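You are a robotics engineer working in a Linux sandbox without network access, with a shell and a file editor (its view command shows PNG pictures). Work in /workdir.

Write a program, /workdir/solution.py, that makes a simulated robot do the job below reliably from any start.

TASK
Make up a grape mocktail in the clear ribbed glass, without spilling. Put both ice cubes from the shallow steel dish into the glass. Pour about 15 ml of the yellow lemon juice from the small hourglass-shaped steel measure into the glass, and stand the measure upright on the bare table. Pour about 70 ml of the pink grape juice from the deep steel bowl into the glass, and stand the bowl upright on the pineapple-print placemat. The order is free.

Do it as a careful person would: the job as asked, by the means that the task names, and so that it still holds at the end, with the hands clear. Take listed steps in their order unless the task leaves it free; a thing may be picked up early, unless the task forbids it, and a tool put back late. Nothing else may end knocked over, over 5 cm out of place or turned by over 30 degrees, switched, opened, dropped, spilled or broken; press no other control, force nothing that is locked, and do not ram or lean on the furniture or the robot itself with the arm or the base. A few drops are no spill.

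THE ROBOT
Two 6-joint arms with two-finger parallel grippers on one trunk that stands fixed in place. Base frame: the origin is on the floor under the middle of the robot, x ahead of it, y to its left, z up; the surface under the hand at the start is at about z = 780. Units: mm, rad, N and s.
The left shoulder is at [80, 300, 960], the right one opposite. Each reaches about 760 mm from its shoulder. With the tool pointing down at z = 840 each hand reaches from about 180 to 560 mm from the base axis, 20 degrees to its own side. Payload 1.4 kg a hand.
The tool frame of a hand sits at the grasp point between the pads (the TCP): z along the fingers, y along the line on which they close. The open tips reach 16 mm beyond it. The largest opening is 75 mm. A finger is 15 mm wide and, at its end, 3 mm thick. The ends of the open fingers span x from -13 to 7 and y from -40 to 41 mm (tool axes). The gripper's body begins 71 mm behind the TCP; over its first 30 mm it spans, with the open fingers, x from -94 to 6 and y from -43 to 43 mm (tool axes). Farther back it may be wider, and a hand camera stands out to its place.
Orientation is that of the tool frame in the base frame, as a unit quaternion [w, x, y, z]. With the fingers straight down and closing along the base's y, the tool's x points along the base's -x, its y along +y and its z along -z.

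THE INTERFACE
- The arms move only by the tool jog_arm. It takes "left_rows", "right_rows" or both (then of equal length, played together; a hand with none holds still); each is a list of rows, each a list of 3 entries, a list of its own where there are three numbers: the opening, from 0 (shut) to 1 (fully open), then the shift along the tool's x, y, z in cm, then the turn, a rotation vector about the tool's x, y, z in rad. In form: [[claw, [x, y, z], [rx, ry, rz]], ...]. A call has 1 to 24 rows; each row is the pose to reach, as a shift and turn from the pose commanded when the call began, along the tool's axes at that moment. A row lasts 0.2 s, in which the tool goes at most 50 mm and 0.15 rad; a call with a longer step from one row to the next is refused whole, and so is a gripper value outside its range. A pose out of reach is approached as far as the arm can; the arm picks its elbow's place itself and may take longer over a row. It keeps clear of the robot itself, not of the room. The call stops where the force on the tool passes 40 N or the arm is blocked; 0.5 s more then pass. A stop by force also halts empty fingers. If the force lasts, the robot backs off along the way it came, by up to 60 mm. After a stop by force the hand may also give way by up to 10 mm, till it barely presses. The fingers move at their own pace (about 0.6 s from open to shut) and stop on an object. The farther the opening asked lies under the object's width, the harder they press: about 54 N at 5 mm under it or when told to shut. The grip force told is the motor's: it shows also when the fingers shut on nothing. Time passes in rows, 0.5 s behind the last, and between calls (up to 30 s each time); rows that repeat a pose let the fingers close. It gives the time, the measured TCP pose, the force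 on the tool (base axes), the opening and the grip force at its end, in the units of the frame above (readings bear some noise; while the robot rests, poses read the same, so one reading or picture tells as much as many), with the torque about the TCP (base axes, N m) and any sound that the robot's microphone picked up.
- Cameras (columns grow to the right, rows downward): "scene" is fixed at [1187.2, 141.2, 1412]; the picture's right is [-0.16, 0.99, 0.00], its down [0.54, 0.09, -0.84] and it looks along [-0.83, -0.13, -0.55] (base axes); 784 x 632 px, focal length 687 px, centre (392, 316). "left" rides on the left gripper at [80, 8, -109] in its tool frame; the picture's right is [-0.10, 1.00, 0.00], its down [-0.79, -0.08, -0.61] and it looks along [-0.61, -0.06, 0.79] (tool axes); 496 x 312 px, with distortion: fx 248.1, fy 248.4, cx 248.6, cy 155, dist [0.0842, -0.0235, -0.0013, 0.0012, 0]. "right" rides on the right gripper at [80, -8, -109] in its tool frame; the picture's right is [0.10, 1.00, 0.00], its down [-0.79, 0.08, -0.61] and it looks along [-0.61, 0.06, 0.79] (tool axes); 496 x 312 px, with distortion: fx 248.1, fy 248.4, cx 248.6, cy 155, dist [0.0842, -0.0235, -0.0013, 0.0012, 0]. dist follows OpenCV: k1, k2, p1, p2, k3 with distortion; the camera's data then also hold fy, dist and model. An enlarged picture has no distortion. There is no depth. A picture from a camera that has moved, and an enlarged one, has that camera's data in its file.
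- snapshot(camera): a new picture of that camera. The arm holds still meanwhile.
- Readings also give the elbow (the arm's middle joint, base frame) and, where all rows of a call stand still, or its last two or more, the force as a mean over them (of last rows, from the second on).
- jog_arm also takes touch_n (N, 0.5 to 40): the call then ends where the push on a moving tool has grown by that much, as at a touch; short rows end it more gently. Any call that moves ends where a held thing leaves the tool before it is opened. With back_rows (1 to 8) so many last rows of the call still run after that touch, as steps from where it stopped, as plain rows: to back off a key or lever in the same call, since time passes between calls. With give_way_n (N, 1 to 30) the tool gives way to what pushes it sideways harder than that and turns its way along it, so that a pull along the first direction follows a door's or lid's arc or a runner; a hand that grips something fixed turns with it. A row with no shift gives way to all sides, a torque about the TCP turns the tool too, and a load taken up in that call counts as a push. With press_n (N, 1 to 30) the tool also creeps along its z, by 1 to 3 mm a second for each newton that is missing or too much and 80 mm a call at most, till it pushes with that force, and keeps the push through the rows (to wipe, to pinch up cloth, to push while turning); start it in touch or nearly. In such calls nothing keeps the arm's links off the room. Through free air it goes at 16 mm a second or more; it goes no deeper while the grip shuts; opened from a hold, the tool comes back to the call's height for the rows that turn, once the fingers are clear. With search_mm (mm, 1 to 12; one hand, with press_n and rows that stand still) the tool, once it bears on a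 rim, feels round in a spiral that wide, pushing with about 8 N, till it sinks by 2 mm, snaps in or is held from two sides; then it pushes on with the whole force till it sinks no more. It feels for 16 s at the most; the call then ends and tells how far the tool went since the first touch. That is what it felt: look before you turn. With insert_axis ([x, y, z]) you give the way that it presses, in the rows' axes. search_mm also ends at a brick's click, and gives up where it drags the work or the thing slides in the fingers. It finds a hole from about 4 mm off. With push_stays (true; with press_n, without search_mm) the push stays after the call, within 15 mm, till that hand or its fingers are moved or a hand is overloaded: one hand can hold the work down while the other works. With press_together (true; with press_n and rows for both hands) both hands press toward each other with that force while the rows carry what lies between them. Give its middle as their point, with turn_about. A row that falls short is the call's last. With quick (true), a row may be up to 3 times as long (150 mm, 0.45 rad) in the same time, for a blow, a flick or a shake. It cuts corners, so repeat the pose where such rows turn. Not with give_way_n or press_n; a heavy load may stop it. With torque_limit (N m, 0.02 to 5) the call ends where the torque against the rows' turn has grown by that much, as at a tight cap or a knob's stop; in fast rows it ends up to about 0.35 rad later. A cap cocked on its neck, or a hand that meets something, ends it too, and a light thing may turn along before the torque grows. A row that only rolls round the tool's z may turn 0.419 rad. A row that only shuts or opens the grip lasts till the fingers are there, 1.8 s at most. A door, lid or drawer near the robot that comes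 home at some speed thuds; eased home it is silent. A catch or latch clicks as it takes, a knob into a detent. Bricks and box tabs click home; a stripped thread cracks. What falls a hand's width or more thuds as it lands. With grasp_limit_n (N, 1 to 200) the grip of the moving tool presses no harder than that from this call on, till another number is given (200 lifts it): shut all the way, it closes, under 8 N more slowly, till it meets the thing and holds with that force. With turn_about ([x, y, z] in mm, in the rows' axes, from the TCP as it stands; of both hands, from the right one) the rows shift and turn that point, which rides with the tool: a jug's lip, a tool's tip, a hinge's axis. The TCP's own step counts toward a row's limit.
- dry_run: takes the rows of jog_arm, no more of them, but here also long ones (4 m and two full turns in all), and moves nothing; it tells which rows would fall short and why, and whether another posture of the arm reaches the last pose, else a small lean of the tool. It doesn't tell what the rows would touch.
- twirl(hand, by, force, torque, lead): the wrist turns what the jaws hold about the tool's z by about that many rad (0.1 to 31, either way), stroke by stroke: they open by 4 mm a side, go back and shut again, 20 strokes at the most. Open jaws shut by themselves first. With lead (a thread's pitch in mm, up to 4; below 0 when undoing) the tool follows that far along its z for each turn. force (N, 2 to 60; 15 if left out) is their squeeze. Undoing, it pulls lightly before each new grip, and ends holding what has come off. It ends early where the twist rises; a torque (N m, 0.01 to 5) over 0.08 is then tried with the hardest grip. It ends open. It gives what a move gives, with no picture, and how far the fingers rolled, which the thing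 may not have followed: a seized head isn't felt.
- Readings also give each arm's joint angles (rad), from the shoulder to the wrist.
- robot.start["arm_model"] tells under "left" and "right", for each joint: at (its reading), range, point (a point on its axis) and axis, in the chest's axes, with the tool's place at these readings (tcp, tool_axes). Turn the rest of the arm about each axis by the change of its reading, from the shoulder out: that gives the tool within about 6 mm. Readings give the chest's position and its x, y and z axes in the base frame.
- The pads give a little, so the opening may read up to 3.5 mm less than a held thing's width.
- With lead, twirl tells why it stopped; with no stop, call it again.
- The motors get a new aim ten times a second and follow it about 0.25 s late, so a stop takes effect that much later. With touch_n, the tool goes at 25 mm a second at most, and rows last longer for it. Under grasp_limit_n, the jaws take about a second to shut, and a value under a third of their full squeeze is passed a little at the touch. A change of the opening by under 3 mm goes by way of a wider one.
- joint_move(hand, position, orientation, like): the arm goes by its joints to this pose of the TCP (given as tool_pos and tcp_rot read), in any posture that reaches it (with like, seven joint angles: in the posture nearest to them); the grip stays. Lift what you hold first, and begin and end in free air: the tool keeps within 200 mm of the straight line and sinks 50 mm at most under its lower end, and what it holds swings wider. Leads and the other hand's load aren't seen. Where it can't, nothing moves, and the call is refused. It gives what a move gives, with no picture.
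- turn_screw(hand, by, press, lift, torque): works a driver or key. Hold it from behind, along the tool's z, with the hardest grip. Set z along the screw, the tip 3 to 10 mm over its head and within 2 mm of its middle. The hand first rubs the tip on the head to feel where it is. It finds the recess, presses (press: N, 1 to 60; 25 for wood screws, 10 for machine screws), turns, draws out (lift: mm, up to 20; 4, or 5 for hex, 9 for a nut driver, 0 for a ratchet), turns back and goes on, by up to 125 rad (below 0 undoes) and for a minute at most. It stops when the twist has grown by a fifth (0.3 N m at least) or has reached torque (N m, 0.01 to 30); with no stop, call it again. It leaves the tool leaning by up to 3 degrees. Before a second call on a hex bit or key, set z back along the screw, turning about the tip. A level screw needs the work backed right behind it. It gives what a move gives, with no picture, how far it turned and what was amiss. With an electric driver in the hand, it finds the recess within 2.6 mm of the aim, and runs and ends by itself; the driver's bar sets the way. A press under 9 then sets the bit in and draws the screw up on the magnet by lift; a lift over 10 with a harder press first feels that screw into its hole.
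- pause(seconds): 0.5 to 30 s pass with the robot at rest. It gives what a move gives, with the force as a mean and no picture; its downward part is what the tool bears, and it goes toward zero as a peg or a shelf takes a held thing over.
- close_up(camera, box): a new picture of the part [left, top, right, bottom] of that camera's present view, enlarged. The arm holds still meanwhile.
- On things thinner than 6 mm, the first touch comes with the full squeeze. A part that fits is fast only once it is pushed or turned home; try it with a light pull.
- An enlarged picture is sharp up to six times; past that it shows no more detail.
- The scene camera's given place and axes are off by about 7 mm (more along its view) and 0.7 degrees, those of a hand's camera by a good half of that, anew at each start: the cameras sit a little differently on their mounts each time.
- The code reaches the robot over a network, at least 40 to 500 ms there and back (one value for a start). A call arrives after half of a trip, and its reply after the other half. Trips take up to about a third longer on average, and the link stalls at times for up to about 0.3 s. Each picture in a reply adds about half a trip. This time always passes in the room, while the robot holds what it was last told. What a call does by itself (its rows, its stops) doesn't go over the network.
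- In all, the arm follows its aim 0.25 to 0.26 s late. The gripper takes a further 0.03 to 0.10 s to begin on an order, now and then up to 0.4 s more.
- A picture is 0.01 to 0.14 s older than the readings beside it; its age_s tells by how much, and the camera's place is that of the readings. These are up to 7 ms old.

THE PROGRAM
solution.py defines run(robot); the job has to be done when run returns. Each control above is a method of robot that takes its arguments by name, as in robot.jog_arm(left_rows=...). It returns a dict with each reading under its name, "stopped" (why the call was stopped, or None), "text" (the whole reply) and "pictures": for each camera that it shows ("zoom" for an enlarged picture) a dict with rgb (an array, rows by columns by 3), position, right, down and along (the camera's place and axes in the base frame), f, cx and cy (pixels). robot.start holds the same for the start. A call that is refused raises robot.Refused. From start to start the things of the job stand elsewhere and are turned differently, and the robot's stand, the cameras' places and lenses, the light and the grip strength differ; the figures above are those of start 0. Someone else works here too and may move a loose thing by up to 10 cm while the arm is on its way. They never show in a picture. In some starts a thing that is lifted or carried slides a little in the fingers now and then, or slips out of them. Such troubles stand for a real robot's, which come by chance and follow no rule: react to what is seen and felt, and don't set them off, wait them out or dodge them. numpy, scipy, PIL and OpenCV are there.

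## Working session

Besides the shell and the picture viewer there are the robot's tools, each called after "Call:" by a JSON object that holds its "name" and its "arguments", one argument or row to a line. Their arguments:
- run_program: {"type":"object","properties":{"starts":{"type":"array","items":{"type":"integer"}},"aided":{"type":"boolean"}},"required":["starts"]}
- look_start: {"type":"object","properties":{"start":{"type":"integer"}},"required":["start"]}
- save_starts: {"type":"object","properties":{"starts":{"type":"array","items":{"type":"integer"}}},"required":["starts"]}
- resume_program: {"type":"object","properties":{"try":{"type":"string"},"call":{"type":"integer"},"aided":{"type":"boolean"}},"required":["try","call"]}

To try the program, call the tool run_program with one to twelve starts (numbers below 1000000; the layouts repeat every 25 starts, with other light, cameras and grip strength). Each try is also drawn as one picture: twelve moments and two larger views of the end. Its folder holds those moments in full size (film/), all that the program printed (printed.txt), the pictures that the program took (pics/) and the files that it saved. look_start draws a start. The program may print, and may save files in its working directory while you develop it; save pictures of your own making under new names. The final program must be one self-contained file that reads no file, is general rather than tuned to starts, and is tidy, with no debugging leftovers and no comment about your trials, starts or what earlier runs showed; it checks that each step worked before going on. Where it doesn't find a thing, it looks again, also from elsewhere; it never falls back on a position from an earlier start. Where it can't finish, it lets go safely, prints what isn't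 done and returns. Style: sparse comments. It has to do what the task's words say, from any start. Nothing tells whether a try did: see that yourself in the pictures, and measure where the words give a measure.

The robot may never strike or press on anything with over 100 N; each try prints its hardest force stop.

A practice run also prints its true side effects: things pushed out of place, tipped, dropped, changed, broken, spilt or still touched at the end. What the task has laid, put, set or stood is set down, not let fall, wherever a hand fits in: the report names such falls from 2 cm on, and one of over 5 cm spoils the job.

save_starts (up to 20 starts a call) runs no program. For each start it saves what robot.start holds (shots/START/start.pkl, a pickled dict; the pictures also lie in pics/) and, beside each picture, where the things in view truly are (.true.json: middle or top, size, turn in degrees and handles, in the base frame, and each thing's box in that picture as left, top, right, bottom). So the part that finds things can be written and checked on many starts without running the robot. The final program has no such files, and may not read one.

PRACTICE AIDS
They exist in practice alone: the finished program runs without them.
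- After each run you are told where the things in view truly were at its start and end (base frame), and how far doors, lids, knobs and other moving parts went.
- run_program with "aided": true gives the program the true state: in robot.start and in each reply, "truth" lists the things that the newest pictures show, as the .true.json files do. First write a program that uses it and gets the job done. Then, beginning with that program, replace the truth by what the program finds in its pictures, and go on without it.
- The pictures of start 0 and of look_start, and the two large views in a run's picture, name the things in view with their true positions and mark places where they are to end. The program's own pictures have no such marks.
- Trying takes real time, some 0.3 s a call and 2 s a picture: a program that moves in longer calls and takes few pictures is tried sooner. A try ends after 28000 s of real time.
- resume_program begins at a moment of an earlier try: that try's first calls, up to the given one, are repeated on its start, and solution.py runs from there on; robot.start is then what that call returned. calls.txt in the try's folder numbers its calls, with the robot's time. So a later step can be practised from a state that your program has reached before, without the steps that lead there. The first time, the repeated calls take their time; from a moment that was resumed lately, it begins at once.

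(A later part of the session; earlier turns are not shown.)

```bash
cd /workdir; cat src/60_body.py src/70_scout.py
```

```text
# The robot as a whole

BALL = unit(np.array([p for p in zip(*combinations(*[[-1.0, 0.0, 1.0]] * 3)) if any(p)]))
FOLDED = np.array([[-.5, 1.9, 1.2, 0, 0], [-.6, 2.3, .9, 0, 0], [0, 1.7, 1, 0, 0]])


class Body:
    """Both arms and the three cameras. The arm that is at work stays where it is while the other one looks."""

    def __init__(self, robot, vessels):
        self.robot, self.vessels, self.rig = robot, vessels, Rig()
        self.arms = {side: Arm(robot, self.rig, side) for side in SIDES}
        self.lenses = {camera: View(robot.start['pictures'][camera], self.rig, camera, *self.posture(camera))
                       for camera in ('scene', *SIDES)}
        self.at_work, self.overview = None, []

    def posture(self, camera):
        return (self.arms[camera].q, self.arms[camera].actual()) if camera in SIDES else ()

    def other(self, arm):
        return next(a for a in self.arms.values() if a is not arm)

    def room(self, arm, without=None, **details):
        other = self.other(arm)
        balls, radii = arm_balls(self.rig, other.side, other.q)
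        cargo = place(other.tool(), other.cargo[::3])
        return Room(self.rig, arm.side, [v for v in self.vessels if v is not without],
                    (np.vstack([balls, cargo]), np.r_[radii, np.full(len(cargo), 20.0)]),
                    **dict({'opening': max(arm.claw, arm.opening), 'load': arm.cargo}, **details))

    def way(self, arm, q, grip=None):
        """A route to a posture, over the top of everything on the table if that can be done."""
        for floor in (HIGH_ENOUGH - 15, TABLE):
            room = self.room(arm, floor=floor)
            path = route(room, arm.goal, q) if grip is None else upright_route(room, arm.goal, q, grip)
            if path is not None:
                return path
        return None

    def go(self, arm, q):
        self.rise(arm)
        path = self.way(arm, q)
        if path is not None:
            arm.follow(path)
        return path is not None

    def rise(self, arm):
        path = way_up(self.room(arm), arm.goal)
        if len(path) > 1:
            arm.follow(path, CARRY)

    def park(self, arm):
        """Folds an arm up where it hides the least from the scene camera."""
        yaw, shape = combinations(np.linspace(-.2, 1.2, 8), np.arange(len(FOLDED)))
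        q = np.c_[yaw * SIDES[arm.side], FOLDED[shape]]
        if abs(q - arm.goal).max(1).min() < .01:
            return
        spots = [v.at for v in self.vessels if v.at is not None] + [origin(self.rig.mat())]
        sight = between(np.array(spots), origin(self.lenses['scene'].pose()), 40).swapaxes(0, 1)
        balls, radii = arm_balls(self.rig, arm.side, q)
        hiding = (70 - ball_gap(sight[:, None], np.zeros(40), balls, radii)).clip(0, 100).sum(0)
        cost = hiding + 20 * abs(yaw - .6) + 5 * (120 - self.room(arm, floor=0).gap(q)).clip(0)
        if not any(self.go(arm, choice) for choice in q[np.argsort(cost)[:4]]):
            raise Trouble(f'the {arm.side} arm finds no clear way')

    def masked(self, view, with_cargo):
        """Marks in a view where the robot and its load are in the way."""
        bodies = []
        for arm in self.arms.values():
            centres, radii = arm_balls(self.rig, arm.side, arm.q)
            balls = centres[:, None] + radii[:, None, None] * BALL
            bodies += [*balls[:12]] if arm.side == view.camera else [*balls[:-5], np.vstack(balls[-5:-2])]
            *fingers, gripper = (place(arm.tool(), part) for part in hand_parts(arm.opening))
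            bodies += [finger[i:i + 10] for finger in fingers for i in range(0, len(finger) - 5, 5)]
            bodies += [np.vstack([gripper] + [finger[-5:] for finger in fingers])]
            bodies += [(place(arm.tool(), arm.cargo) + origin(view.pose())) / 2] * with_cargo
        return view.cover(bodies)

    def lens(self, camera, with_cargo=True):
        """What a camera would see now, without a new picture."""
        if camera in SIDES:
            self.lenses[camera].q = self.arms[camera].actual()
        return self.masked(self.lenses[camera], with_cargo)

    def shoot(self, camera, points=None, with_cargo=True):
        if points is None:
            picture = self.robot.snapshot(camera=camera)['pictures'][camera]
        else:
            picture = self.robot.close_up(camera=camera, box=self.lens(camera).frame(points))['pictures']['zoom']
        return self.masked(View(picture, self.rig, camera, *self.posture(camera)), with_cargo)

    def looks(self, points, margin, moves=2, lowest=20 * DEG, held=False):
        """Batches of close-ups of the points: by the cameras as they stand, then by a free hand from elsewhere."""
        def take(cameras):
            views = []
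            for camera in cameras:
                lens = self.lens(camera, not held)
                ray = origin(lens.pose()) - middle
                if (lens.sees(points).mean() > .4 and unit(ray)[2] > np.sin(lowest)
                        and (camera == 'scene' or norm(ray) < 600)):
                    views.append(self.shoot(camera, (points[:, None] + margin * BALL).reshape(-1, 3), not held))
                    tried.append(unit(ray))
            return views

        middle, tried = points.mean(0), []
        free = sorted((a for a in self.arms.values() if a is not self.at_work),
                      key=lambda a: norm(root(a.side) - middle))
        yield take(['scene'] + [a.side for a in self.arms.values() if a not in free])
        yield take([a.side for a in free])
        for _ in range(moves):
            arm = next((a for a in free if self.look_from_elsewhere(a, points, tried, lowest, held)), None)
            if arm is None:
                return
            tried.append(unit(origin(self.lens(arm.side).pose()) - middle))
            yield take([arm.side])

    def look_from_elsewhere(self, arm, points, tried, lowest, held):
        """Moves a free hand to where its camera sees the points, from another direction than those tried."""
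        if self.at_work is None:
            self.park(self.other(arm))
        arm.claw = 75
        middle, lens, room = points.mean(0), self.lens(arm.side), self.room(arm, floor=HIGH_ENOUGH)
        q, cameras = viewpoints(room, lens, middle[None], np.clip(lowest + 12 * DEG, 15 * DEG, 68 * DEG))
        lens.cover(place(arm.tool(), part) for part in hand_parts(75))
        some = points[::len(points) // 12 + 1]
        sight = some[:, None] + np.geomspace(.15, 1, 16)[:, None] * (origin(cameras)[:, None] - some)[:, :, None]
        other = self.other(arm)
        clear = ball_gap(sight, np.zeros(16), *arm_balls(self.rig, other.side, other.q) if held else room.other) > 3
        seen = (clear & lens.shows(lens.project(some, cameras), 8)).mean(1)
        worth = 4 * seen - .4 * travel(q, arm.goal)
        for direction in tried:
            worth += 3 * np.minimum(norm(unit(origin(cameras) - middle) - direction), .5 if lowest > 0 else 1)
        return any(self.go(arm, q[i]) for i in ranking(seen - .4, -worth)[:3])

    def calibrate(self):
        """Ties both arms to the scene camera through the placemat's print."""
        rig = self.rig
        for arm in self.arms.values():
            arm.line(shift(90 * UP) @ arm.tool(), FREE)
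        for _ in range(2):
            mat = find_mat(self.shoot('scene'))
            rig.mat_guess = shift([650, 0, MAT_TOP]) if mat is None else mat
            for arm in self.arms.values():
                self.park(arm)
        if mat is None:
            raise Trouble('the placemat is not to be seen')
        corners = np.c_[np.array([[1, 1], [1, -1], [-1, 1], [-1, -1]]) * (MAT_HALF + 25), np.zeros(4)]
        scene = self.shoot('scene', place(rig.mat(), corners))
        for reach in (20, 8, 5):
            sights = [sight_mat_edges(scene, reach)]
            rig.adjust(sights[0])
        for arm in self.arms.values():
            self.calibrate_arm(arm, scene, sights)
            self.park(arm)

    def calibrate_arm(self, arm, scene, sights, wanted=7):
        rig, lens = self.rig, self.lens(arm.side)
        spots = place(rig.mat(), level_grid(0, MAT_HALF - 15, 32).reshape(-1, 3))
        spots = spots[scene.shows(scene.project(spots))]
        q, cameras = viewpoints(self.room(arm, floor=HIGH_ENOUGH), lens, spots, 32 * DEG, 10000)
        offsets = spots - origin(cameras)[:, None]
        filled = (lens.shows(lens.project(spots, cameras), 12) * -offsets[..., 2] / norm(offsets) ** 3).sum(1)
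        tried, found = [], 0
        while len(q) and found < wanted and len(tried) < wanted + 5:
            rich = filled >= min(np.percentile(filled, 35 if found else 70), 2e-4 if found else 3e-4)
            novelty = np.min([norm((q - earlier) * [1, 1, .7, 1.3, 1.6, .7]) for earlier in tried or [q.mean(0)]], 0)
            tried.append(q[np.argmax(9 * rich + novelty - .3 * abs(q - arm.goal).max(1))])
            if not self.go(arm, tried[-1]):
                continue
            self.overview.append(self.shoot(arm.side))
            sight = sight_print(self.overview[-1], scene)
            if sight is not None:
                sights.append(sight)
                rig.adjust(lambda: np.concatenate([misses() for misses in sights]))
                found += 1
        if found < 3:
            raise Trouble(f'the {arm.side} camera does not recognise the placemat')


# Keeping track of things

class Scout:
    """Finds the vessels and the ice, and notices when they have been moved."""

    def __init__(self, body):
        self.body, self.rig, self.in_sight = body, body.rig, set()

    def on_worktop(self, points):
        on_mat = place(inverse(self.rig.mat()), points)
        return (abs(on_mat[..., 0] + 110) < 350) & (abs(on_mat[..., 1]) < 480)

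    def sightings(self, vessel, spot, wanted, moves=2):
        """Views that show the vessel standing at a spot, each with the place it gives; none if too few do."""
        found, denied = [], 0
        for views in self.body.looks(spot + vessel.ring(), 16, moves):
            for view in views:
                at, certainty = fit_standing(view, vessel, spot)
                if certainty > .47 and norm(at - spot) < 7:
                    found.append((view, at))
                else:
                    denied += 1
            if len(found) >= wanted:
                return found
            if denied > 1 + len(found):
                break
        return []

    def search(self, vessel):
        """Sightings of a vessel from two sides, near its last place if it had one."""
        everywhere = place(self.rig.mat(), [-110, 0, 0]), 560, self.body.overview
        for middle, half, known in [everywhere] if vessel.at is None else [(vessel.at, 180, []), everywhere[:2] + ([],)]:
            area = level_grid(np.r_[middle[:2], vessel.top], half - 60, half / 8).reshape(-1, 3)
            views, tried = list(known), []
            for more in self.body.looks(area[self.on_worktop(area)], vessel.radius + 10, 3):
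                views += more
                for spot in rim_spots(views, vessel, middle, half + 20, self.on_worktop, len(tried) + 2) if more else ():
                    if all(norm(spot - earlier) > 5 for earlier in tried):
                        tried.append(spot)
                        found = self.sightings(vessel, spot, 2)
                        if found and not (isinstance(vessel, Dish) and holds_grapes(*found[-1])):
                            return found
        raise Trouble(f'the {vessel.name} is not to be seen standing anywhere')

    def locate(self, vessel):
        self.in_sight.discard(vessel)
        found = vessel.at is not None and self.sightings(vessel, vessel.at, 1) or self.search(vessel)
        # The working hand's own camera shares its errors, and a steep view doesn't depend on heights.
        own = self.body.at_work and self.body.at_work.side
        weights = [unit(origin(view.pose()) - at)[2] ** 4 * (4 if view.camera == own else 1) for view, at in found]
        vessel.at = np.average([at for _, at in found], 0, weights)
        self.in_sight.add(vessel)

    def check(self, vessel):
        before = vessel.at
        self.locate(vessel)
        if norm(vessel.at - before) >= 7:
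            raise Moved(f'the {vessel.name} has been moved')

    def in_hand(self, vessel, arm, grip):
        """The pose of a held vessel as seen."""
        points, views, rough = vessel.skin() if vessel.flanks else vessel.ring(), [], arm.tool() @ inverse(grip)
        for more in filter(None, self.body.looks(place(rough, points), 20, 2, -1.0, held=True)):
            views += more
            rough = fit_slip(views, vessel, arm.tool(), grip)
            fine = fit_finely(views, vessel, rough, arm.side)
            if fine is not None:
                return fine
        if any(Trace(view, vessel.rim, rough).support(.5) > .55 for view in views):
            return rough
        raise Trouble(f'the {vessel.name} is not to be seen in the hand')

    def level_has_sunk(self, vessel, pose):
        for views in self.body.looks(place(pose, vessel.ring()), 12, 2, 25 * DEG, held=True):
            for view in views:
                higher, right = (shore_support(view, vessel, pose, depths) for depths in vessel.levels)
                if right > max(higher + .1, .33):
                    return True
        return False

    def cube_at(self, spot, lowest=25 * DEG, least=.45):
        for views in self.body.looks(spot + 15 * BALL, 22, 1, lowest):
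            cubes = [cube for view in views
                     for cube in find_cubes(view, spot, 30, lambda grid: norm(grid - spot) < 9, 2)]
            certainty, pose = max(cubes, key=lambda cube: cube[0], default=(0, None))
            if certainty > least:
                return pose
        return None

    def cubes_in_dish(self, dish, moves):
        middle = np.r_[dish.at[:2], DISH_FLOOR + CUBE_HEIGHT]
        for views in self.body.looks(dish.at + dish.ring(), 5, moves, 65 * DEG):
            cubes = [pose for view in views if view.sees(dish.at + dish.ring()).mean() > .8
                     for certainty, pose in find_cubes(view, middle, 85, lambda grid: norm(grid - middle) < 64)
                     if certainty > .52]
            if cubes:
                return cubes
        return []

    def stray_cubes(self, places):
        """Cubes that lie on the table around any of the places."""
        def open_ground(grid):
            return self.on_worktop(grid) & np.all([norm((grid - v.at)[..., :2]) > v.radii[-1] + 8
                                                   for v in self.body.vessels if v.at is not None], 0)

        tried = []
        for middle in (np.r_[p[:2], TABLE + CUBE_HEIGHT + 1] for p in places):
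            for views in self.body.looks(level_grid(middle, 130, 26).reshape(-1, 3), 30, 2):
                cubes = [cube for view in views for cube in find_cubes(view, middle, 200, open_ground, 10)[:2]]
                for certainty, pose in sorted(cubes, key=lambda cube: -cube[0]):
                    if certainty > .45 and all(norm(origin(pose) - earlier) > 8 for earlier in tried):
                        tried.append(origin(pose))
                        cube = self.cube_at(origin(pose), 62 * DEG, .62)
                        if cube is not None:
                            return [cube]
        raise Trouble('an ice cube is not to be seen')
```

```bash
cd /workdir; cat src/80_job.py; cat exp/log.py; cat exp/tape.py
```

```text
# The job

class Job:
    """Each step can be taken up again from wherever a trouble left it."""

    def __init__(self, robot):
        self.vessels = self.glass, self.dish, self.measure, self.bowl = Glass(), Dish(), Measure(), Bowl()
        self.body = Body(robot, self.vessels)
        self.rig, self.scout = self.body.rig, Scout(self.body)
        self.arm = self.body.arms['left']
        self.held = self.grip = self.home = self.way_out = None
        self.cubes_in, self.lost_at, self.served = 0, [], set()

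    def joints(self, T):
        return self.rig.joints(self.arm.side, T)

    def employ(self, arm):
        self.arm = self.body.at_work = arm
        self.make_way()

    def make_way(self):
        self.body.park(self.body.other(self.arm))

    def check(self, *vessels):
        for vessel in vessels:
            self.scout.check(vessel)
        self.make_way()

    def locate(self, *vessels):
        self.body.at_work = None
        for vessel in vessels:
            self.scout.locate(vessel)

    def come_above(self, poses):
        """Travels to above the first pose that it finds a way to, and looks whether the way down is still clear."""
        arm, body = self.arm, self.body
        body.rise(arm)
        for choice, pose in enumerate(poses):
            down = way_up(body.room(arm), self.joints(pose))[::-1]
            path = body.way(arm, down[0], self.grip)
            if path is not None:
                arm.follow(path, CARRY if len(arm.cargo) else FREE)
                self.check(*(v for v in self.vessels if v in self.scout.in_sight and v.distance(origin(pose)) < 260))
                return choice, down
        raise Trouble(f'the {arm.side} arm finds no clear way')

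    def hold(self, vessel, grip):
        self.held, self.grip, vessel.at = vessel, grip, None
        self.scout.in_sight.discard(vessel)
        self.arm.carry(place(inverse(grip), vessel.skin()), vessel.mass + vessel.juice / 1000)

    def regard(self):
        """Looks how the vessel sits in the fingers, and gives its pose."""
        pose = self.scout.in_hand(self.held, self.arm, self.grip)
        self.hold(self.held, inverse(pose) @ self.arm.tool())
        return pose

    def release(self, opening):
        self.held = self.grip = None
        self.arm.carry()
        self.arm.grip(opening)

    # Ice

    def add_ice(self):
        while self.dish not in self.served:
            if len(self.arm.cargo) and not self.held and len(self.drop_poses(self.arm)):
                self.drop_cube()
            self.let_go()
            self.locate(self.glass, self.dish)
            cubes = self.scout.cubes_in_dish(self.dish, 1 if self.cubes_in + len(self.lost_at) >= 2 else 3)
            if cubes or self.cubes_in < 2:
                self.take_cube(cubes or self.scout.stray_cubes(self.lost_at[::-1] + [self.dish.at, self.glass.at]))
            else:
                self.served.add(self.dish)

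    def take_cube(self, cubes, opening=38):
        grips, awkward = cube_grips()
        lifts, plans = shift(np.outer([0, 20, 60], UP)), []
        for arm in self.body.arms.values():
            room = self.body.room(arm, opening=opening, floor=TABLE - 10)
            room.other = np.zeros((1, 3)), np.zeros(1)
            for cube in cubes if len(self.drop_poses(arm)) else ():
                worth = merit(room, self.rig.joints(arm.side, lifts @ (cube @ grips)[:, None]), 6, 0) - awkward
                plans.append((worth.max(), arm, cube, grips[worth.argmax()]))
        worth, arm, cube, grip = max(plans, key=lambda plan: plan[0], default=[-1] * 4)
        if worth < -.9:
            raise Trouble('an ice cube is out of reach')
        self.employ(arm)
        arm.claw = opening
        arm.follow(self.come_above([lifts[2] @ cube @ grip])[1], CARRY)
        arm.line(shift(34 * UP) @ cube @ grip)
        arm.settle(2.5)
        seen = self.scout.cube_at(origin(cube))
        if seen is None:
            raise Moved('an ice cube has been moved')
        self.make_way()
        pose = seen @ turn(UP, np.pi / 2 * np.round((level_turn(cube) - level_turn(seen)) / (np.pi / 2))) @ grip
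        try:
            arm.line(shift(30 * UP) @ pose)
            arm.line(pose)
            arm.settle()
            arm.grip(0, grasp_limit_n=20)
            if not 16 < arm.opening < 31:
                self.release(opening)
                raise Trouble('the fingers did not get hold of the ice cube')
            arm.carry(place(inverse(grip), CUBE * .7 * BALL - CUBE_HEIGHT / 2 * UP))
            self.home = pose
        finally:
            arm.line(lifts[2] @ pose)

    def drop_poses(self, arm):
        poses = shift(self.glass.at - 4 * UP) @ turn(UP, around(36)) @ slanted(20 * DEG) @ shift(2 * X)
        q = self.rig.joints(arm.side, shift(np.outer([0, 55], UP)) @ poses[:, None])
        room = self.body.room(arm, opening=32, load=())
        room.other = np.zeros((1, 3)), np.zeros(1)
        return poses[ranking(merit(room, q, 6, 2), .1 * travel(q[:, 1], arm.goal))]

    def drop_cube(self):
        arm, glass = self.arm, self.glass
        self.employ(arm)
        poses, planned_at = self.drop_poses(arm)[:4], glass.at
        choice, _ = self.come_above(shift(55 * UP) @ poses)
        pose = shift(glass.at - planned_at) @ poses[choice]
        try:
            arm.line(shift(36 * UP) @ pose)
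            arm.settle(2.5)
            arm.line(pose)
            arm.settle(2)
            self.check(glass)
            arm.grip(0)
            if arm.opening < 14:
                raise Trouble('the ice cube has slipped out')
            self.release(arm.opening + 9)
            self.cubes_in += 1
        finally:
            arm.line(shift(55 * UP) @ pose)

    # Juices

    def add_juice(self, vessel):
        if self.held is not vessel:
            self.let_go()
            if vessel in self.served and self.stands_right(vessel):
                return
            self.locate(self.glass, vessel)
            self.take(vessel)
        if vessel not in self.served:
            self.pour(vessel)
        self.stand(vessel)
        if not self.stands_right(vessel):
            raise Trouble(f'the {vessel.name} does not stand where it should')

    def stands_right(self, vessel):
        self.locate(vessel)
        return vessel.room_to_spare(place(inverse(self.rig.mat()), vessel.at)) > 0

    def pour_plans(self, arm, vessel, grip, room, start):
        """Directions and spins to pour with, the best first, and the merit of that one."""
        direction, spin = combinations(around(24), vessel.spins)
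        tilts = np.array([0, .25, .6, 1, 1.06]) * vessel.last
        q = self.rig.joints(arm.side, pour_poses(vessel, self.glass, direction[:, None], spin[:, None], tilts[None]) @ grip)
        worth = merit(room, q, 7)
        order = ranking(worth, .15 * travel(q[:, 0], start))
        return direction[order], spin[order], worth.max()

    def plan_take(self, vessel):
        plans = []
        for arm in self.body.arms.values():
            for grip, way, awkward in vessel.grips():
                lifts = shift(np.outer([0, .5, 1], vessel.hover * way))
                q = self.rig.joints(arm.side, shift(vessel.at) @ turn(UP, around(72)[:, None]) @ lifts @ grip)
                worth = merit(self.body.room(arm, vessel, opening=vessel.opening), q)
                if worth.max() < 0:
                    continue
                room = self.body.room(arm, vessel, opening=np.mean(vessel.widths), load=place(inverse(grip), vessel.skin()))
                pouring = self.pour_plans(arm, vessel, grip, room, q[worth.argmax(), 0])[2]
                if pouring > 0:
                    plans.append((worth.max() + pouring - awkward, arm, grip, way, turn(UP, around(72)[worth.argmax()])))
        if not plans:
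            raise Trouble(f'neither arm can take the {vessel.name} and pour it')
        return max(plans, key=lambda plan: plan[0])[1:]

    def take(self, vessel):
        self.clear_hands()
        arm, grip, way, facing = self.plan_take(vessel)
        self.employ(arm)
        arm.claw = vessel.opening
        arm.follow(self.come_above([shift(vessel.at) @ facing @ shift(vessel.hover * way) @ grip])[1], CARRY)
        self.check(vessel)
        pose = shift(vessel.at) @ facing
        try:
            arm.line(pose @ shift(.8 * vessel.hover * way) @ grip)
            arm.settle(3)
            arm.line(pose @ grip)
            arm.settle()
            self.check(vessel)
            arm.grip(0, grasp_limit_n=200)
            if not vessel.widths[0] < arm.opening < vessel.widths[1]:
                raise Trouble(f'the fingers did not get hold of the {vessel.name}')
        except Trouble:
            self.release(vessel.opening)
            arm.line(pose @ shift(vessel.hover * way) @ grip)
            raise
        self.home, self.way_out = pose, inverse(grip) @ shift(vessel.hover * way) @ grip
        self.hold(vessel, grip)
        arm.line(shift(25 * UP) @ pose @ grip)

    def pour(self, vessel):
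        arm, glass = self.arm, self.glass
        self.employ(arm)
        directions, spins, _ = self.pour_plans(arm, vessel, self.grip, self.body.room(arm), arm.goal)
        choice, _ = self.come_above(pour_poses(vessel, glass, directions[:12], spins[:12], np.zeros(1)) @ self.grip)

        def poses(*tilts):
            return pour_poses(vessel, glass, directions[choice], spins[choice], np.linspace(*tilts, 30)) @ self.grip

        def tip(first, last, pace):
            arm.follow(self.joints(poses(first, last)), pace)

        self.regard()
        self.make_way()
        arm.follow(way_up(self.body.room(arm), self.joints(poses(0, 0)[0]))[::-1], CARRY)
        try:
            tip(0, vessel.ready, (80, .25, 2))
            tilt = lean(self.regard())
            for _ in range(3):
                self.check(glass)
                first = min(tilt, vessel.last - vessel.pace[1] / 4)
                tip(tilt, first, CREEP)
                arm.settle()
                tip(first, vessel.last, vessel.pace)
                arm.send([arm.aim] * 10)
                vessel.juice = vessel.keeps
                tilt = lean(self.regard())
                if tilt > vessel.last - vessel.slack:
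                    break
        finally:
            self.make_way()
            tilt = lean(arm.tool() @ inverse(self.grip))
            tip(tilt, min(tilt, vessel.ready), (150, .5, 1))
            tip(min(tilt, vessel.ready), 0, CARRY)
        if not self.scout.level_has_sunk(vessel, self.regard()):
            raise Trouble(f'the juice in the {vessel.name} is not seen at the level that should remain')
        self.served.add(vessel)

    def stand(self, vessel, even_unseen=False):
        arm = self.arm
        self.employ(arm)
        spots = level_grid(origin(self.home), 180, 15).reshape(-1, 3)
        spots = spots[vessel.room_to_spare(place(inverse(self.rig.mat()), spots)) > 30]
        poses = (shift(spots)[:, None] @ turn(UP, around(36))).reshape(-1, 4, 4)
        tools = poses @ self.grip
        q = self.joints(np.stack([tools, shift(25 * UP) @ tools, tools @ self.way_out], 1))
        worth = merit(self.body.room(arm, opening=vessel.opening, floor=TABLE - 40), q, 30)
        poses = poses[ranking(worth, norm(origin(poses - self.home)) / 500 + .1 * travel(q[:, 0], arm.goal))[:12]]
        choice, down = self.come_above(shift(25 * UP) @ poses @ self.grip)
        pose = poses[choice]
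        arm.follow(down, CARRY)
        with suppress(*[Trouble] * even_unseen):
            self.regard()
        self.make_way()
        arm.line(shift(7 * UP) @ pose @ self.grip)
        arm.settle(2)
        arm.line(shift(-UP) @ pose @ self.grip, (20, .1, 1))
        arm.carry(arm.cargo)
        arm.follow([arm.goal])
        out = pose @ self.grip @ self.way_out
        vessel.at = origin(pose)
        self.release(vessel.opening)
        arm.line(out)
        self.body.rise(arm)

    # All together

    def recover(self):
        arm = self.arm
        if len(arm.cargo):
            arm.grip(0)
            if arm.opening < (self.held.widths[0] if self.held else 14):
                if self.held:
                    self.held.at = np.r_[origin(arm.tool() @ inverse(self.grip))[:2], self.held.top]
                else:
                    self.lost_at.append(origin(arm.tool()))
                self.release(10)
        self.body.rise(arm)

    def attempt(self, step, *arguments):
        """Takes a step until it works, and gives what stood in its way otherwise."""
        patience = 4
        while True:
            try:
                self.recover()
                return step(*arguments)
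            except (Trouble, self.body.robot.Refused) as trouble:
                patience -= .4 if isinstance(trouble, Moved) else 1
                if patience <= 0:
                    return trouble

    def let_go(self):
        if self.held:
            self.stand(self.held, even_unseen=True)
        elif len(self.arm.cargo):
            self.arm.follow(self.come_above([shift(60 * UP) @ self.home])[1], CARRY)
            self.arm.line(shift(5 * UP) @ self.home)
            self.release(self.arm.opening + 9)

    def clear_hands(self):
        self.let_go()
        for arm in self.body.arms.values():
            self.body.park(arm)


def run(robot):
    job = Job(robot)
    try:
        job.body.calibrate()
    except (Trouble, robot.Refused) as trouble:
        print(f'Nothing is done: {trouble}.')
        return
    for vessel in job.vessels:
        job.attempt(job.locate, vessel)
    steps = {'putting both ice cubes into the glass': [job.add_ice],
             'pouring the lemon juice and standing the measure on the table': [job.add_juice, job.measure],
             'pouring the grape juice and standing the bowl on the placemat': [job.add_juice, job.bowl],
             'getting the hands clear': [job.clear_hands]}
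    # The second round sees to it that each step still holds.
    troubles = {task: job.attempt(*steps[task]) for task in [*steps, *steps]}
    for task, trouble in troubles.items():
        if trouble:
            print(f'Not done: {task} ({trouble}).')

# ---- development only: log ----
import time as _time, traceback as _tb, pickle
np.set_printoptions(precision=1,suppress=True,linewidth=200)
_J=[]; _LOG=[]; _SHOTS=[]
def _log(*a):
    r=_J[0].body.robot
    if not _LOG: _LOG.append(open('log.txt','w'))
    print(f'{r.n:4} {r.clock:5.0f}',*a,file=_LOG[0],flush=True)
def _true(name):
    return [(t['centre'],t['tilt']) for t in _J[0].body.robot.truth or [] if name.split()[-1] in t['name'] and 'grape' not in t['name']]
def _spy(cls,name,after=None,before=None):
    f=getattr(cls,name) if cls else globals()[name]
    def g(*a,**k):
        if before: before(*a,**k)
        try: out=f(*a,**k)
        except Exception as e:
            if not hasattr(e,'logged'):
                e.logged=1; _log('!!',name,type(e).__name__,e,[f.name for f in _tb.extract_tb(e.__traceback__) if f.name!='g'])
                if isinstance(e,Trouble): print(_J[0].body.robot.n,'!!',name,str(e)[:110])
            raise
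        if after: after(out,*a,**k)
        return out
    setattr(cls,name,g) if cls else globals().__setitem__(name,g)
_spy(Job,'__init__',lambda o,s,r:(_J.clear(),_J.append(s),_LOG.clear(),_SHOTS.clear()))
for _n in ('take_cube','drop_cube','take','pour','stand','add_ice','add_juice'):
    _spy(Job,_n,None,lambda s,*a,_n=_n:_log('==',_n,getattr(a[0],'name','') if a else ''))
_spy(Job,'plan_take',lambda o,s,v:_log('plan',o[0].side,'grip',origin(o[1]),'axis',o[1][:3,2]*10))
_spy(Job,'come_above',lambda o,s,p:_log('above',o[0],len(o[1]),s.arm.side,s.arm.q))
def _held(o,s): _log('HELD',place(o,[0,0,-s.held.height/2]),'tilt',round(lean(o)/DEG,1),'true',_true(s.held.name),'change',origin(s._g@inverse(s.grip)),turn_of(s._g@inverse(s.grip))/DEG,'opening',s.arm.opening)
_spy(Job,'regard',_held,lambda s:setattr(s,'_g',s.grip))
_spy(Arm,'grip',lambda o,s,op,**k:_log('grip',round(op),'->',s.opening,'miss',origin(s.tool())-origin(s.rig.tool(s.side,s.goal))))
_spy(Body,'calibrate',lambda o,s:_log('calibrated chi',round((s.rig.x**2).sum()),len(s.overview)))
_spy(Body,'look_from_elsewhere',lambda o,s,arm,*a:_log('  elsewhere',arm.side,o))
_spy(Scout,'locate',lambda o,s,v:_log('locate',v.name,v.at,_true(v.name)))
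_spy(Scout,'search',None,lambda s,v:_log('search',v.name))
_spy(Scout,'stray_cubes',None,lambda s,v:_log('stray',v))
_spy(None,'fit_standing',lambda o,w,v,spot:_log('  fit',v.name,w.camera,w.n,o[0]-spot,'%.2f'%o[1],'shown %.1f'%w.sees(spot+v.ring()).mean()))
_spy(None,'fit_slip',lambda o,views,v,tool,grip:_SHOTS.append(('held',[w.n for w in views],v.name,tool,grip)))
_spy(None,'fit_finely',lambda o,views,v,rough,side:_log('  fit_held',[(w.camera,w.n) for w in views],round(lean(rough)/DEG,1),o is not None))
_spy(None,'find_cubes',lambda o,w,*a:_log('  cubes',w.camera,w.n,[('%.2f'%c,origin(p)[:2].round().tolist()) for c,p in o[:3]],_true('cube')))
_spy(Scout,'sightings',lambda o,s,v,*a:_SHOTS.extend(('stands',w.n,v.name,at) for w,at in o))
def _shot(o,s,*a,**k): o.n=s.robot.n; _SHOTS.append(('view',o.n,o.q))
_spy(Body,'shoot',_shot)
_run0=run
def run(robot):
    t=_time.time()
    try: _run0(robot)
    finally:
        _log('end',round(_time.time()-t)); pickle.dump((_J[0].rig.x,_J[0].rig.mat_guess,_SHOTS),open('shots.pkl','wb'))
_spy(None,'shore_support',lambda o,w,v,P,d:_log('  shore',w.camera,w.n,d,'%.2f'%o))


# ---- development only: record and replay ----
import pickle as _pk, os as _os
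def _pack(r):
    r=dict(r); r['pictures']={k:dict(p,rgb=cv2.imencode('.png',np.asarray(p['rgb'],np.uint8))[1]) for k,p in (r.get('pictures') or {}).items()}; return r
def _unpack(r):
    r=dict(r); r['pictures']={k:dict(p,rgb=cv2.imdecode(p['rgb'],1)) for k,p in r['pictures'].items()}; return r
def read_tape(path):
    out=[]
    with open(path,'rb') as f:
        while True:
            try: out.append(_pk.load(f))
            except EOFError: return out
class Tape:
    def __init__(s,robot,replay=None,upto=0,record=True):
        s._r=robot; s.Refused=robot.Refused; s._old=read_tape(f'/workdir/runs/{replay}/tape.pkl')[:upto+1] if replay else []
        s._f=open('tape.pkl','wb') if record else None; s.n=0
        s.start=_unpack(s._old[0][2]) if replay else robot.start; s._put('start',{},s.start); s.truth=s.start.get('truth'); s.clock=0
    def _put(s,name,kw,r):
        if s._f: _pk.dump((name,kw,_pack(r) if isinstance(r,dict) else r),s._f); s._f.flush()
    def __getattr__(s,name):
        def call(**kw):
            s.n+=1
            if s.n<len(s._old):
                n0,k0,r=s._old[s.n]
                flat=lambda k:np.array([x for key in sorted(k) if key.endswith('_rows') for row in k[key] for x in (row[0],*row[1],*row[2])])
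                if n0!=name or flat(k0).shape!=flat(kw).shape or not np.allclose(flat(k0),flat(kw),atol=2e-3): raise RuntimeError(f'replay differs at call {s.n}: {n0} vs {name}')
                r=_unpack(r) if isinstance(r,dict) else r
            else:
                try: r=getattr(s._r,name)(**kw)
                except s._r.Refused as e: r=str(e)
            s._put(name,kw,r)
            if isinstance(r,str): raise s.Refused(r)
            s.truth=r.get('truth') or s.truth; s.clock=r.get('clock',s.clock)
            return r
        return call
_run=run
def run(robot):
    _run(Tape(robot,*RESUME))
```

```bash
cd /workdir; export OMP_NUM_THREADS=1; for r in 7 8 9 10 11 12 14 15 16 17; do echo "--- $r"; grep -E "HELD|shore|plan|!!|end" runs/019_start$r/log.txt | sed 's/\.0\([],]\)/\1/g; s/  */ /g' | awk '/HELD/{ $4="";$5="";$6=""} {print}' | cut -c1-150 | grep -vE "tilt [0-9]\.[0-9] " ; done
```

```text
--- 7
 134 227 plan right grip [ 1.2 0. -49.1] axis [-6.4 0. -7.7]
161 253 HELD    904.7] tilt 17.0 true [([432, -152, 904], 19)] change [ 0.5 -0. -0.5] [ 0.1 0.8 -1.1] opening 22.4
167 260 HELD    908.1] tilt 56.3 true [([433, -152, 909], 58)] change [ 0.8 -0.1 -0. ] [ 0.9 0.4 -1.8] opening 22.3
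 172 265 shore scene 171 (6, 19) 0.05
 172 265 shore scene 171 (22, 33) 0.64
 195 292 plan right grip [ 55.8 0. -20.3] axis [-4.6 -4.2 -7.8]
221 322 HELD    tilt 31.0 true [([367, -32, 928], 31)] change [-0.8 0.6 0.1] [-0.4 -0.4 -1.8] opening 6.0
228 333 HELD    tilt 56.1 true [([373, -42, 947], 56)] change [ 0.5 -1. 0.2] [-0.3 0.1 -0.4] opening 6.0
 233 339 shore scene 233 (46.5, 52) 0.32
 233 339 shore scene 233 (55, 61) 0.59
 252 365 end 805
--- 8
 132 226 plan right grip [ 1.2 0. -49.1] axis [-6.4 0. -7.7]
156 253 HELD    904.7] tilt 18.2 true [([408, -239, 904], 18)] change [ 0.2 -0. 0. ] [-0.4 -0.1 0.7] opening 23.4
163 260 HELD    911.1] tilt 56.6 true [([410, -239, 910], 57)] change [ 0.7 1.1 -0. ] [-0.1 0. 0.7] opening 23.0
 169 265 shore scene 168 (6, 19) 0.11
 169 265 shore scene 168 (22, 33) 1.07
 185 291 plan left grip [ 55.8 0. -20.3] axis [-4.6 -4.2 -7.8]
210 323 HELD    926.9] tilt 30.7 true [([472, -148, 926], 30)] change [ 0.9 -3.3 1.1] [-0.7 -0.1 -0.1] opening 6.1
219 338 HELD    946.6] tilt 57.9 true [([465, -155, 946], 58)] change [-2.2 1.5 -6.4] [-1.2 -1.5 -1.3] opening 5.0
 224 344 shore scene 224 (46.5, 52) 0.10
 224 344 shore scene 224 (55, 61) 0.62
 241 369 end 821
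--- 9
 144 232 plan right grip [ 1.2 0. -49.1] axis [-6.4 0. -7.7]
175 271 HELD    tilt 18.5 true [([361, -95, 904], 18)] change [ 0.3 -0.6 0.2] [ 0.1 -0.8 1.8] opening 23.0
182 278 HELD    tilt 59.1 true [([361, -96, 907], 60)] change [-2.6 0.3 -0.5] [ 0.3 -2.6 1.1] opening 22.1
 188 284 shore scene 187 (6, 19) 0.14
 188 284 shore scene 187 (22, 33) 0.24
 188 284 shore right 188 (6, 19) 0.30
 188 284 shore right 188 (22, 33) 0.66
 207 322 plan left grip [ 55.8 0. -20.3] axis [-4.6 -4.2 -7.8]
233 358 HELD    926. ] tilt 30.4 true [([470, -118, 926], 30)] change [ 1.7 -1.5 -0.2] [-0.4 0.2 -1.7] opening 6.4
242 374 HELD    952.2] tilt 55.4 true [([460, -125, 952], 55)] change [-1.4 1.6 0.4] [ 0.8 -0.2 -1.8] opening 6.4
 247 380 shore scene 247 (46.5, 52) 0.05
 247 380 shore scene 247 (55, 61) 0.58
 267 408 end 881
--- 10
 100 198 !! search Trouble the measure is not to be seen standing anywhere ['search']
 157 294 plan right grip [ 1.2 0. -49.1] axis [-6.4 0. -7.7]
183 326 HELD    903.8] tilt 18.4 true [([399, -164, 902], 18)] change [ 0.7 0.5 -0.2] [-0.5 -0.3 -0.7] opening 23.0
190 335 HELD    907.5] tilt 56.2 true [([398, -165, 906], 56)] change [ 0.2 -0.5 -0.9] [ 0.3 0.4 -0.2] opening 22.9
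 196 341 shore scene 195 (6, 19) 0.25
 196 341 shore scene 195 (22, 33) 1.04
 213 372 plan right grip [ 55.8 0. -20.3] axis [-4.6 4.2 -7.8]
237 414 HELD    927.2] tilt 31.0 true [([421, -196, 927], 31)] change [-0.5 -0.9 -1. ] [-0.1 -0.3 1.2] opening 5.6
244 426 HELD    949.7] tilt 55.8 true [([416, -183, 949], 55)] change [-0.4 0.4 0.9] [ 0. 0.1 -0.9] opening 5.4
 249 433 shore scene 249 (46.5, 52) 0.19
 249 433 shore scene 249 (55, 61) 0.92
 265 462 end 915
--- 11
 146 265 plan right grip [ 1.2 0. -49.1] axis [-6.4 0. -7.7]
169 295 HELD    904.4] tilt 17.2 true [([426, -156, 904], 18)] change [1. 1. 0.1] [-0.9 0.4 -0.4] opening 22.9
175 303 HELD    908.6] tilt 55.3 true [([426, -158, 909], 57)] change [ 0.7 -0.9 0.3] [-0. 1.4 0.7] opening 22.9
 181 309 shore scene 180 (6, 19) -0.12
 181 309 shore scene 180 (22, 33) 0.00
 181 309 shore right 181 (6, 19) 0.17
 181 309 shore right 181 (22, 33) 0.65
 197 339 plan left grip [ 56.4 0. -17.1] axis [-3.6 7.7 -5.3]
222 379 HELD    924.9] tilt 29.8 true [([334, -174, 926], 30)] change [ 3.2 -2.4 -2.4] [-0.8 -0.3 -0.7] opening 6.4
230 392 HELD    949.4] tilt 56.0 true [([349, -169, 951], 56)] change [-0.4 -1.6 -0.5] [-0.4 -0.3 -0.3] opening 6.2
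 235 399 shore scene 235 (46.5, 52) -0.02
 235 399 shore scene 235 (55, 61) 0.87
 253 433 end 890
--- 12
 129 206 plan right grip [ 1.2 0. -49.1] axis [-6.4 0. -7.7]
154 232 HELD    tilt 17.5 true [([423, -83, 903], 16)] change [0.5 0.2 0.8] [-0.3 0.3 -0.7] opening 22.6
161 240 HELD    tilt 52.9 true [([427, -87, 907], 55)] change [ 0.5 0.1 -1. ] [-0.8 3.9 0.4] opening 22.3
 166 245 shore scene 165 (6, 19) 0.18
 166 245 shore scene 165 (22, 33) 0.54
 184 268 plan right grip [ 55.8 0. -20.3] axis [-4.6 -4.2 -7.8]
213 306 HELD    tilt 33.9 true [([357, 39, 923], 34)] change [-3.3 -1.3 -5.2] [-2.6 -2.9 -0.5] opening 5.2
220 316 HELD    tilt 60.4 true [([364, 32, 953], 60)] change [-1.2 -2.8 -3.3] [-4.4 -2.1 1.3] opening 4.9
 225 322 shore scene 225 (46.5, 52) 0.26
 225 322 shore scene 225 (55, 61) 0.64
 248 358 end 789
--- 14
 137 227 plan right grip [ 1.2 0. -49.1] axis [-6.4 0. -7.7]
163 258 HELD    905. ] tilt 17.6 true [([352, -147, 904], 18)] change [ 1. 0.4 -0.6] [0.5 0.3 0.5] opening 22.7
170 265 HELD    909.7] tilt 56.8 true [([353, -145, 909], 57)] change [ 0.8 0. -1.5] [ 0.2 -0.1 -1. ] opening 22.4
 176 270 shore scene 175 (6, 19) -0.08
 176 270 shore scene 175 (22, 33) 0.00
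 176 270 shore right 176 (6, 19) 0.23
 176 270 shore right 176 (22, 33) 0.56
 193 299 plan right grip [ 55.8 0. -20.3] axis [-4.6 -4.2 -7.8]
222 334 HELD    927.5] tilt 30.6 true [([343, -110, 928], 31)] change [-0.2 0.8 -0.2] [-0.1 -0.1 1.1] opening 6.2
232 348 HELD    953.2] tilt 56.7 true [([348, -120, 953], 56)] change [ 1.2 -0.7 0.6] [-0.4 -0.1 -0.8] opening 5.9
 237 354 shore scene 237 (46.5, 52) -0.01
 237 354 shore scene 237 (55, 61) 0.84
 255 382 end 865
--- 15
 130 235 plan left grip [ 1.2 0. -49.1] axis [-6.4 0. -7.7]
154 269 HELD    tilt 18.4 true [([384, 21, 901], 17)] change [-0.1 -0. 0.5] [ 0.1 -0.6 -1.5] opening 23.3
159 276 HELD    tilt 54.7 true [([385, 19, 905], 55)] change [0. 0.1 0.7] [-0.3 1.8 0.6] opening 23.1
 163 281 shore left 163 (6, 19) 0.17
 163 281 shore left 163 (22, 33) 0.51
 186 317 plan right grip [ 55.8 0. -20.3] axis [-4.6 -4.2 -7.8]
220 369 HELD    tilt 30.4 true [([367, 138, 929], 31)] change [-0. 0.2 0.3] [ 0.1 -0.3 -0.9] opening 6.1
227 381 HELD    tilt 56.5 true [([373, 129, 953], 57)] change [ 0.4 -0.5 -0. ] [-0.4 -0.1 1. ] opening 6.0
 232 388 shore scene 232 (46.5, 52) 0.19
 232 388 shore scene 232 (55, 61) 0.63
 253 426 end 872
--- 16
 125 223 plan right grip [ 1.2 0. -49.1] axis [-6.4 0. -7.7]
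148 265 HELD    906.5] tilt 19.0 true [([217, -282, 904], 18)] change [-0.1 -0.5 -0.1] [-0.1 -1.1 0.6] opening 23.0
154 273 HELD    908.9] tilt 58.3 true [([218, -285, 908], 57)] change [-0.6 0.4 -1.3] [ 0.1 -1.6 0.1] opening 22.4
 158 279 shore right 158 (6, 19) 0.12
 158 279 shore right 158 (22, 33) 0.64
 177 319 plan right grip [ 55.8 0. -20.3] axis [-4.6 -4.2 -7.8]
205 358 HELD    927.1] tilt 31.3 true [([250, -157, 927], 31)] change [ 0.8 -0.4 -1.3] [-0.2 -0.5 -1.1] opening 5.3
211 370 HELD    949. ] tilt 57.0 true [([245, -167, 949], 57)] change [ 0.5 -0.3 -0.3] [ 0. -0.1 -0.3] opening 5.3
 216 376 shore scene 216 (46.5, 52) 0.18
 216 376 shore scene 216 (55, 61) 0.60
 234 409 end 904
--- 17
 131 216 plan right grip [ 1.2 0. -49.1] axis [-6.4 0. -7.7]
159 242 HELD    904.9] tilt 17.8 true [([430, -150, 904], 18)] change [0.7 0.8 0.8] [-0.7 -0.2 0.7] opening 22.8
168 250 HELD    909.3] tilt 57.1 true [([430, -151, 908], 57)] change [ 1.1 0.4 -0.9] [ 0.4 -0.4 0.7] opening 22.4
 174 255 shore scene 173 (6, 19) 0.09
 174 255 shore scene 173 (22, 33) 0.80
 194 282 plan right grip [ 55.6 0. -20.1] axis [-4.2 -5.7 -7. ]
219 311 HELD    tilt 31.8 true [([384, -18, 930], 31)] change [-0.3 -0.5 -1.2] [-2.3 -0.8 0.8] opening 5.6
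225 321 HELD    tilt 56.1 true [([389, -30, 956], 56)] change [ 0.7 -1.3 -0.3] [ 0.2 0.2 -0.1] opening 5.6
 230 327 shore scene 230 (46.5, 52) 0.23
 230 327 shore scene 230 (55, 61) 0.70
 249 354 end 825
```

```bash
cd /workdir; export OMP_NUM_THREADS=1; cat dev/amounts.py; python dev/amounts.py $(cd runs; ls -d 019_*)
```

```text
from common import *
PB=np.array([(0,68),(5,64),(10,59.5),(20,54.3),(30,50.8),(40,48.3),(50,46.3),(58,44),(61,39)],float).T; PM=np.array([(0,21),(52,8)],float).T
def vol(P,a,b): d=np.linspace(a,b,200); return np.pi*(np.interp(d,*P)**2).mean()*(b-a)/1e3
def prof(w,v,P,d): return np.array([Trace(w,partial(v.shore,x),P).support(.2) for x in d])
def top(d,s,a,b): m=(d>=a)&(d<=b); return d[m][s[m].argmax()],s[m].max()
for run in sys.argv[1:]:
    rig,T,view,H=shots(run); S=stands(run); line=run
    for v,d,PV in ((Measure(),np.arange(5,48,.25),PM),(Bowl(),np.arange(40,61,.25),PB)):
        hs=[h for h in H if h[1]==v.name]; tilted=[h[0][0] for h in hs if lean(h[2]@inverse(h[3]))>.8]
        if not tilted: line+=f' {v.name} NOT POURED'; continue
        L=[(n,shift(at)) for n,name,at in S if name==v.name]
        before=[x for x in L if x[0]<tilted[0]][:4]; after=[x for x in L if x[0]>tilted[-1]][-3:]
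        for ns,name,tool,grip in hs[-1:]:
            if v.name=='measure': R=fit_slip([view(n) for n in ns],v,tool,grip); after+=[(n,R) for n in ns]
        res=[]
        for group,rng in ((before,(1.5,6)),(after,(7,18))):
            o=[]
            for n,P in group:
                w=view(n); s=prof(w,v,P,d)
                if v.name=='measure': o.append(top(d,s,0,99))
                elif w.camera=='scene': ring=top(d,s,42,45)[0]; x,c=top(d,s,ring+rng[0],ring+rng[1]); o.append((x-ring+44,c))
            o=[x for x,c in o if c>.3]; res.append(np.median(o) if o else np.nan)
        line+=f' | {v.name} {res[0]:.1f}->{res[1]:.1f} = {vol(PV,*res):.1f} ml'
    print(line,flush=True)
019_start10 | measure 7.9->23.2 = 14.2 ml | bowl 46.8->57.4 = 69.6 ml
019_start11 | measure 8.5->27.5 = 16.4 ml | bowl 47.0->58.8 = 76.1 ml
019_start12 | measure 8.1->26.2 = 16.0 ml | bowl 46.2->60.2 = 89.4 ml
019_start14 | measure 8.8->23.2 = 13.2 ml | bowl 46.8->58.8 = 77.9 ml
019_start15 | measure 8.1->22.9 = 13.6 ml | bowl 47.0->58.2 = 73.2 ml
019_start16 | measure 7.9->26.2 = 16.3 ml | bowl 46.5->59.4 = 83.1 ml
019_start17 | measure 8.2->27.2 = 16.5 ml | bowl 46.8->58.5 = 76.4 ml
019_start7 | measure 8.4->26.8 = 16.0 ml | bowl 46.4->58.0 = 76.0 ml
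019_start8 | measure 8.5->25.2 = 14.9 ml | bowl 46.5->59.6 = 84.4 ml
019_start9 | measure 8.6->27.9 = 16.5 ml | bowl 46.8->58.1 = 74.2 ml
```

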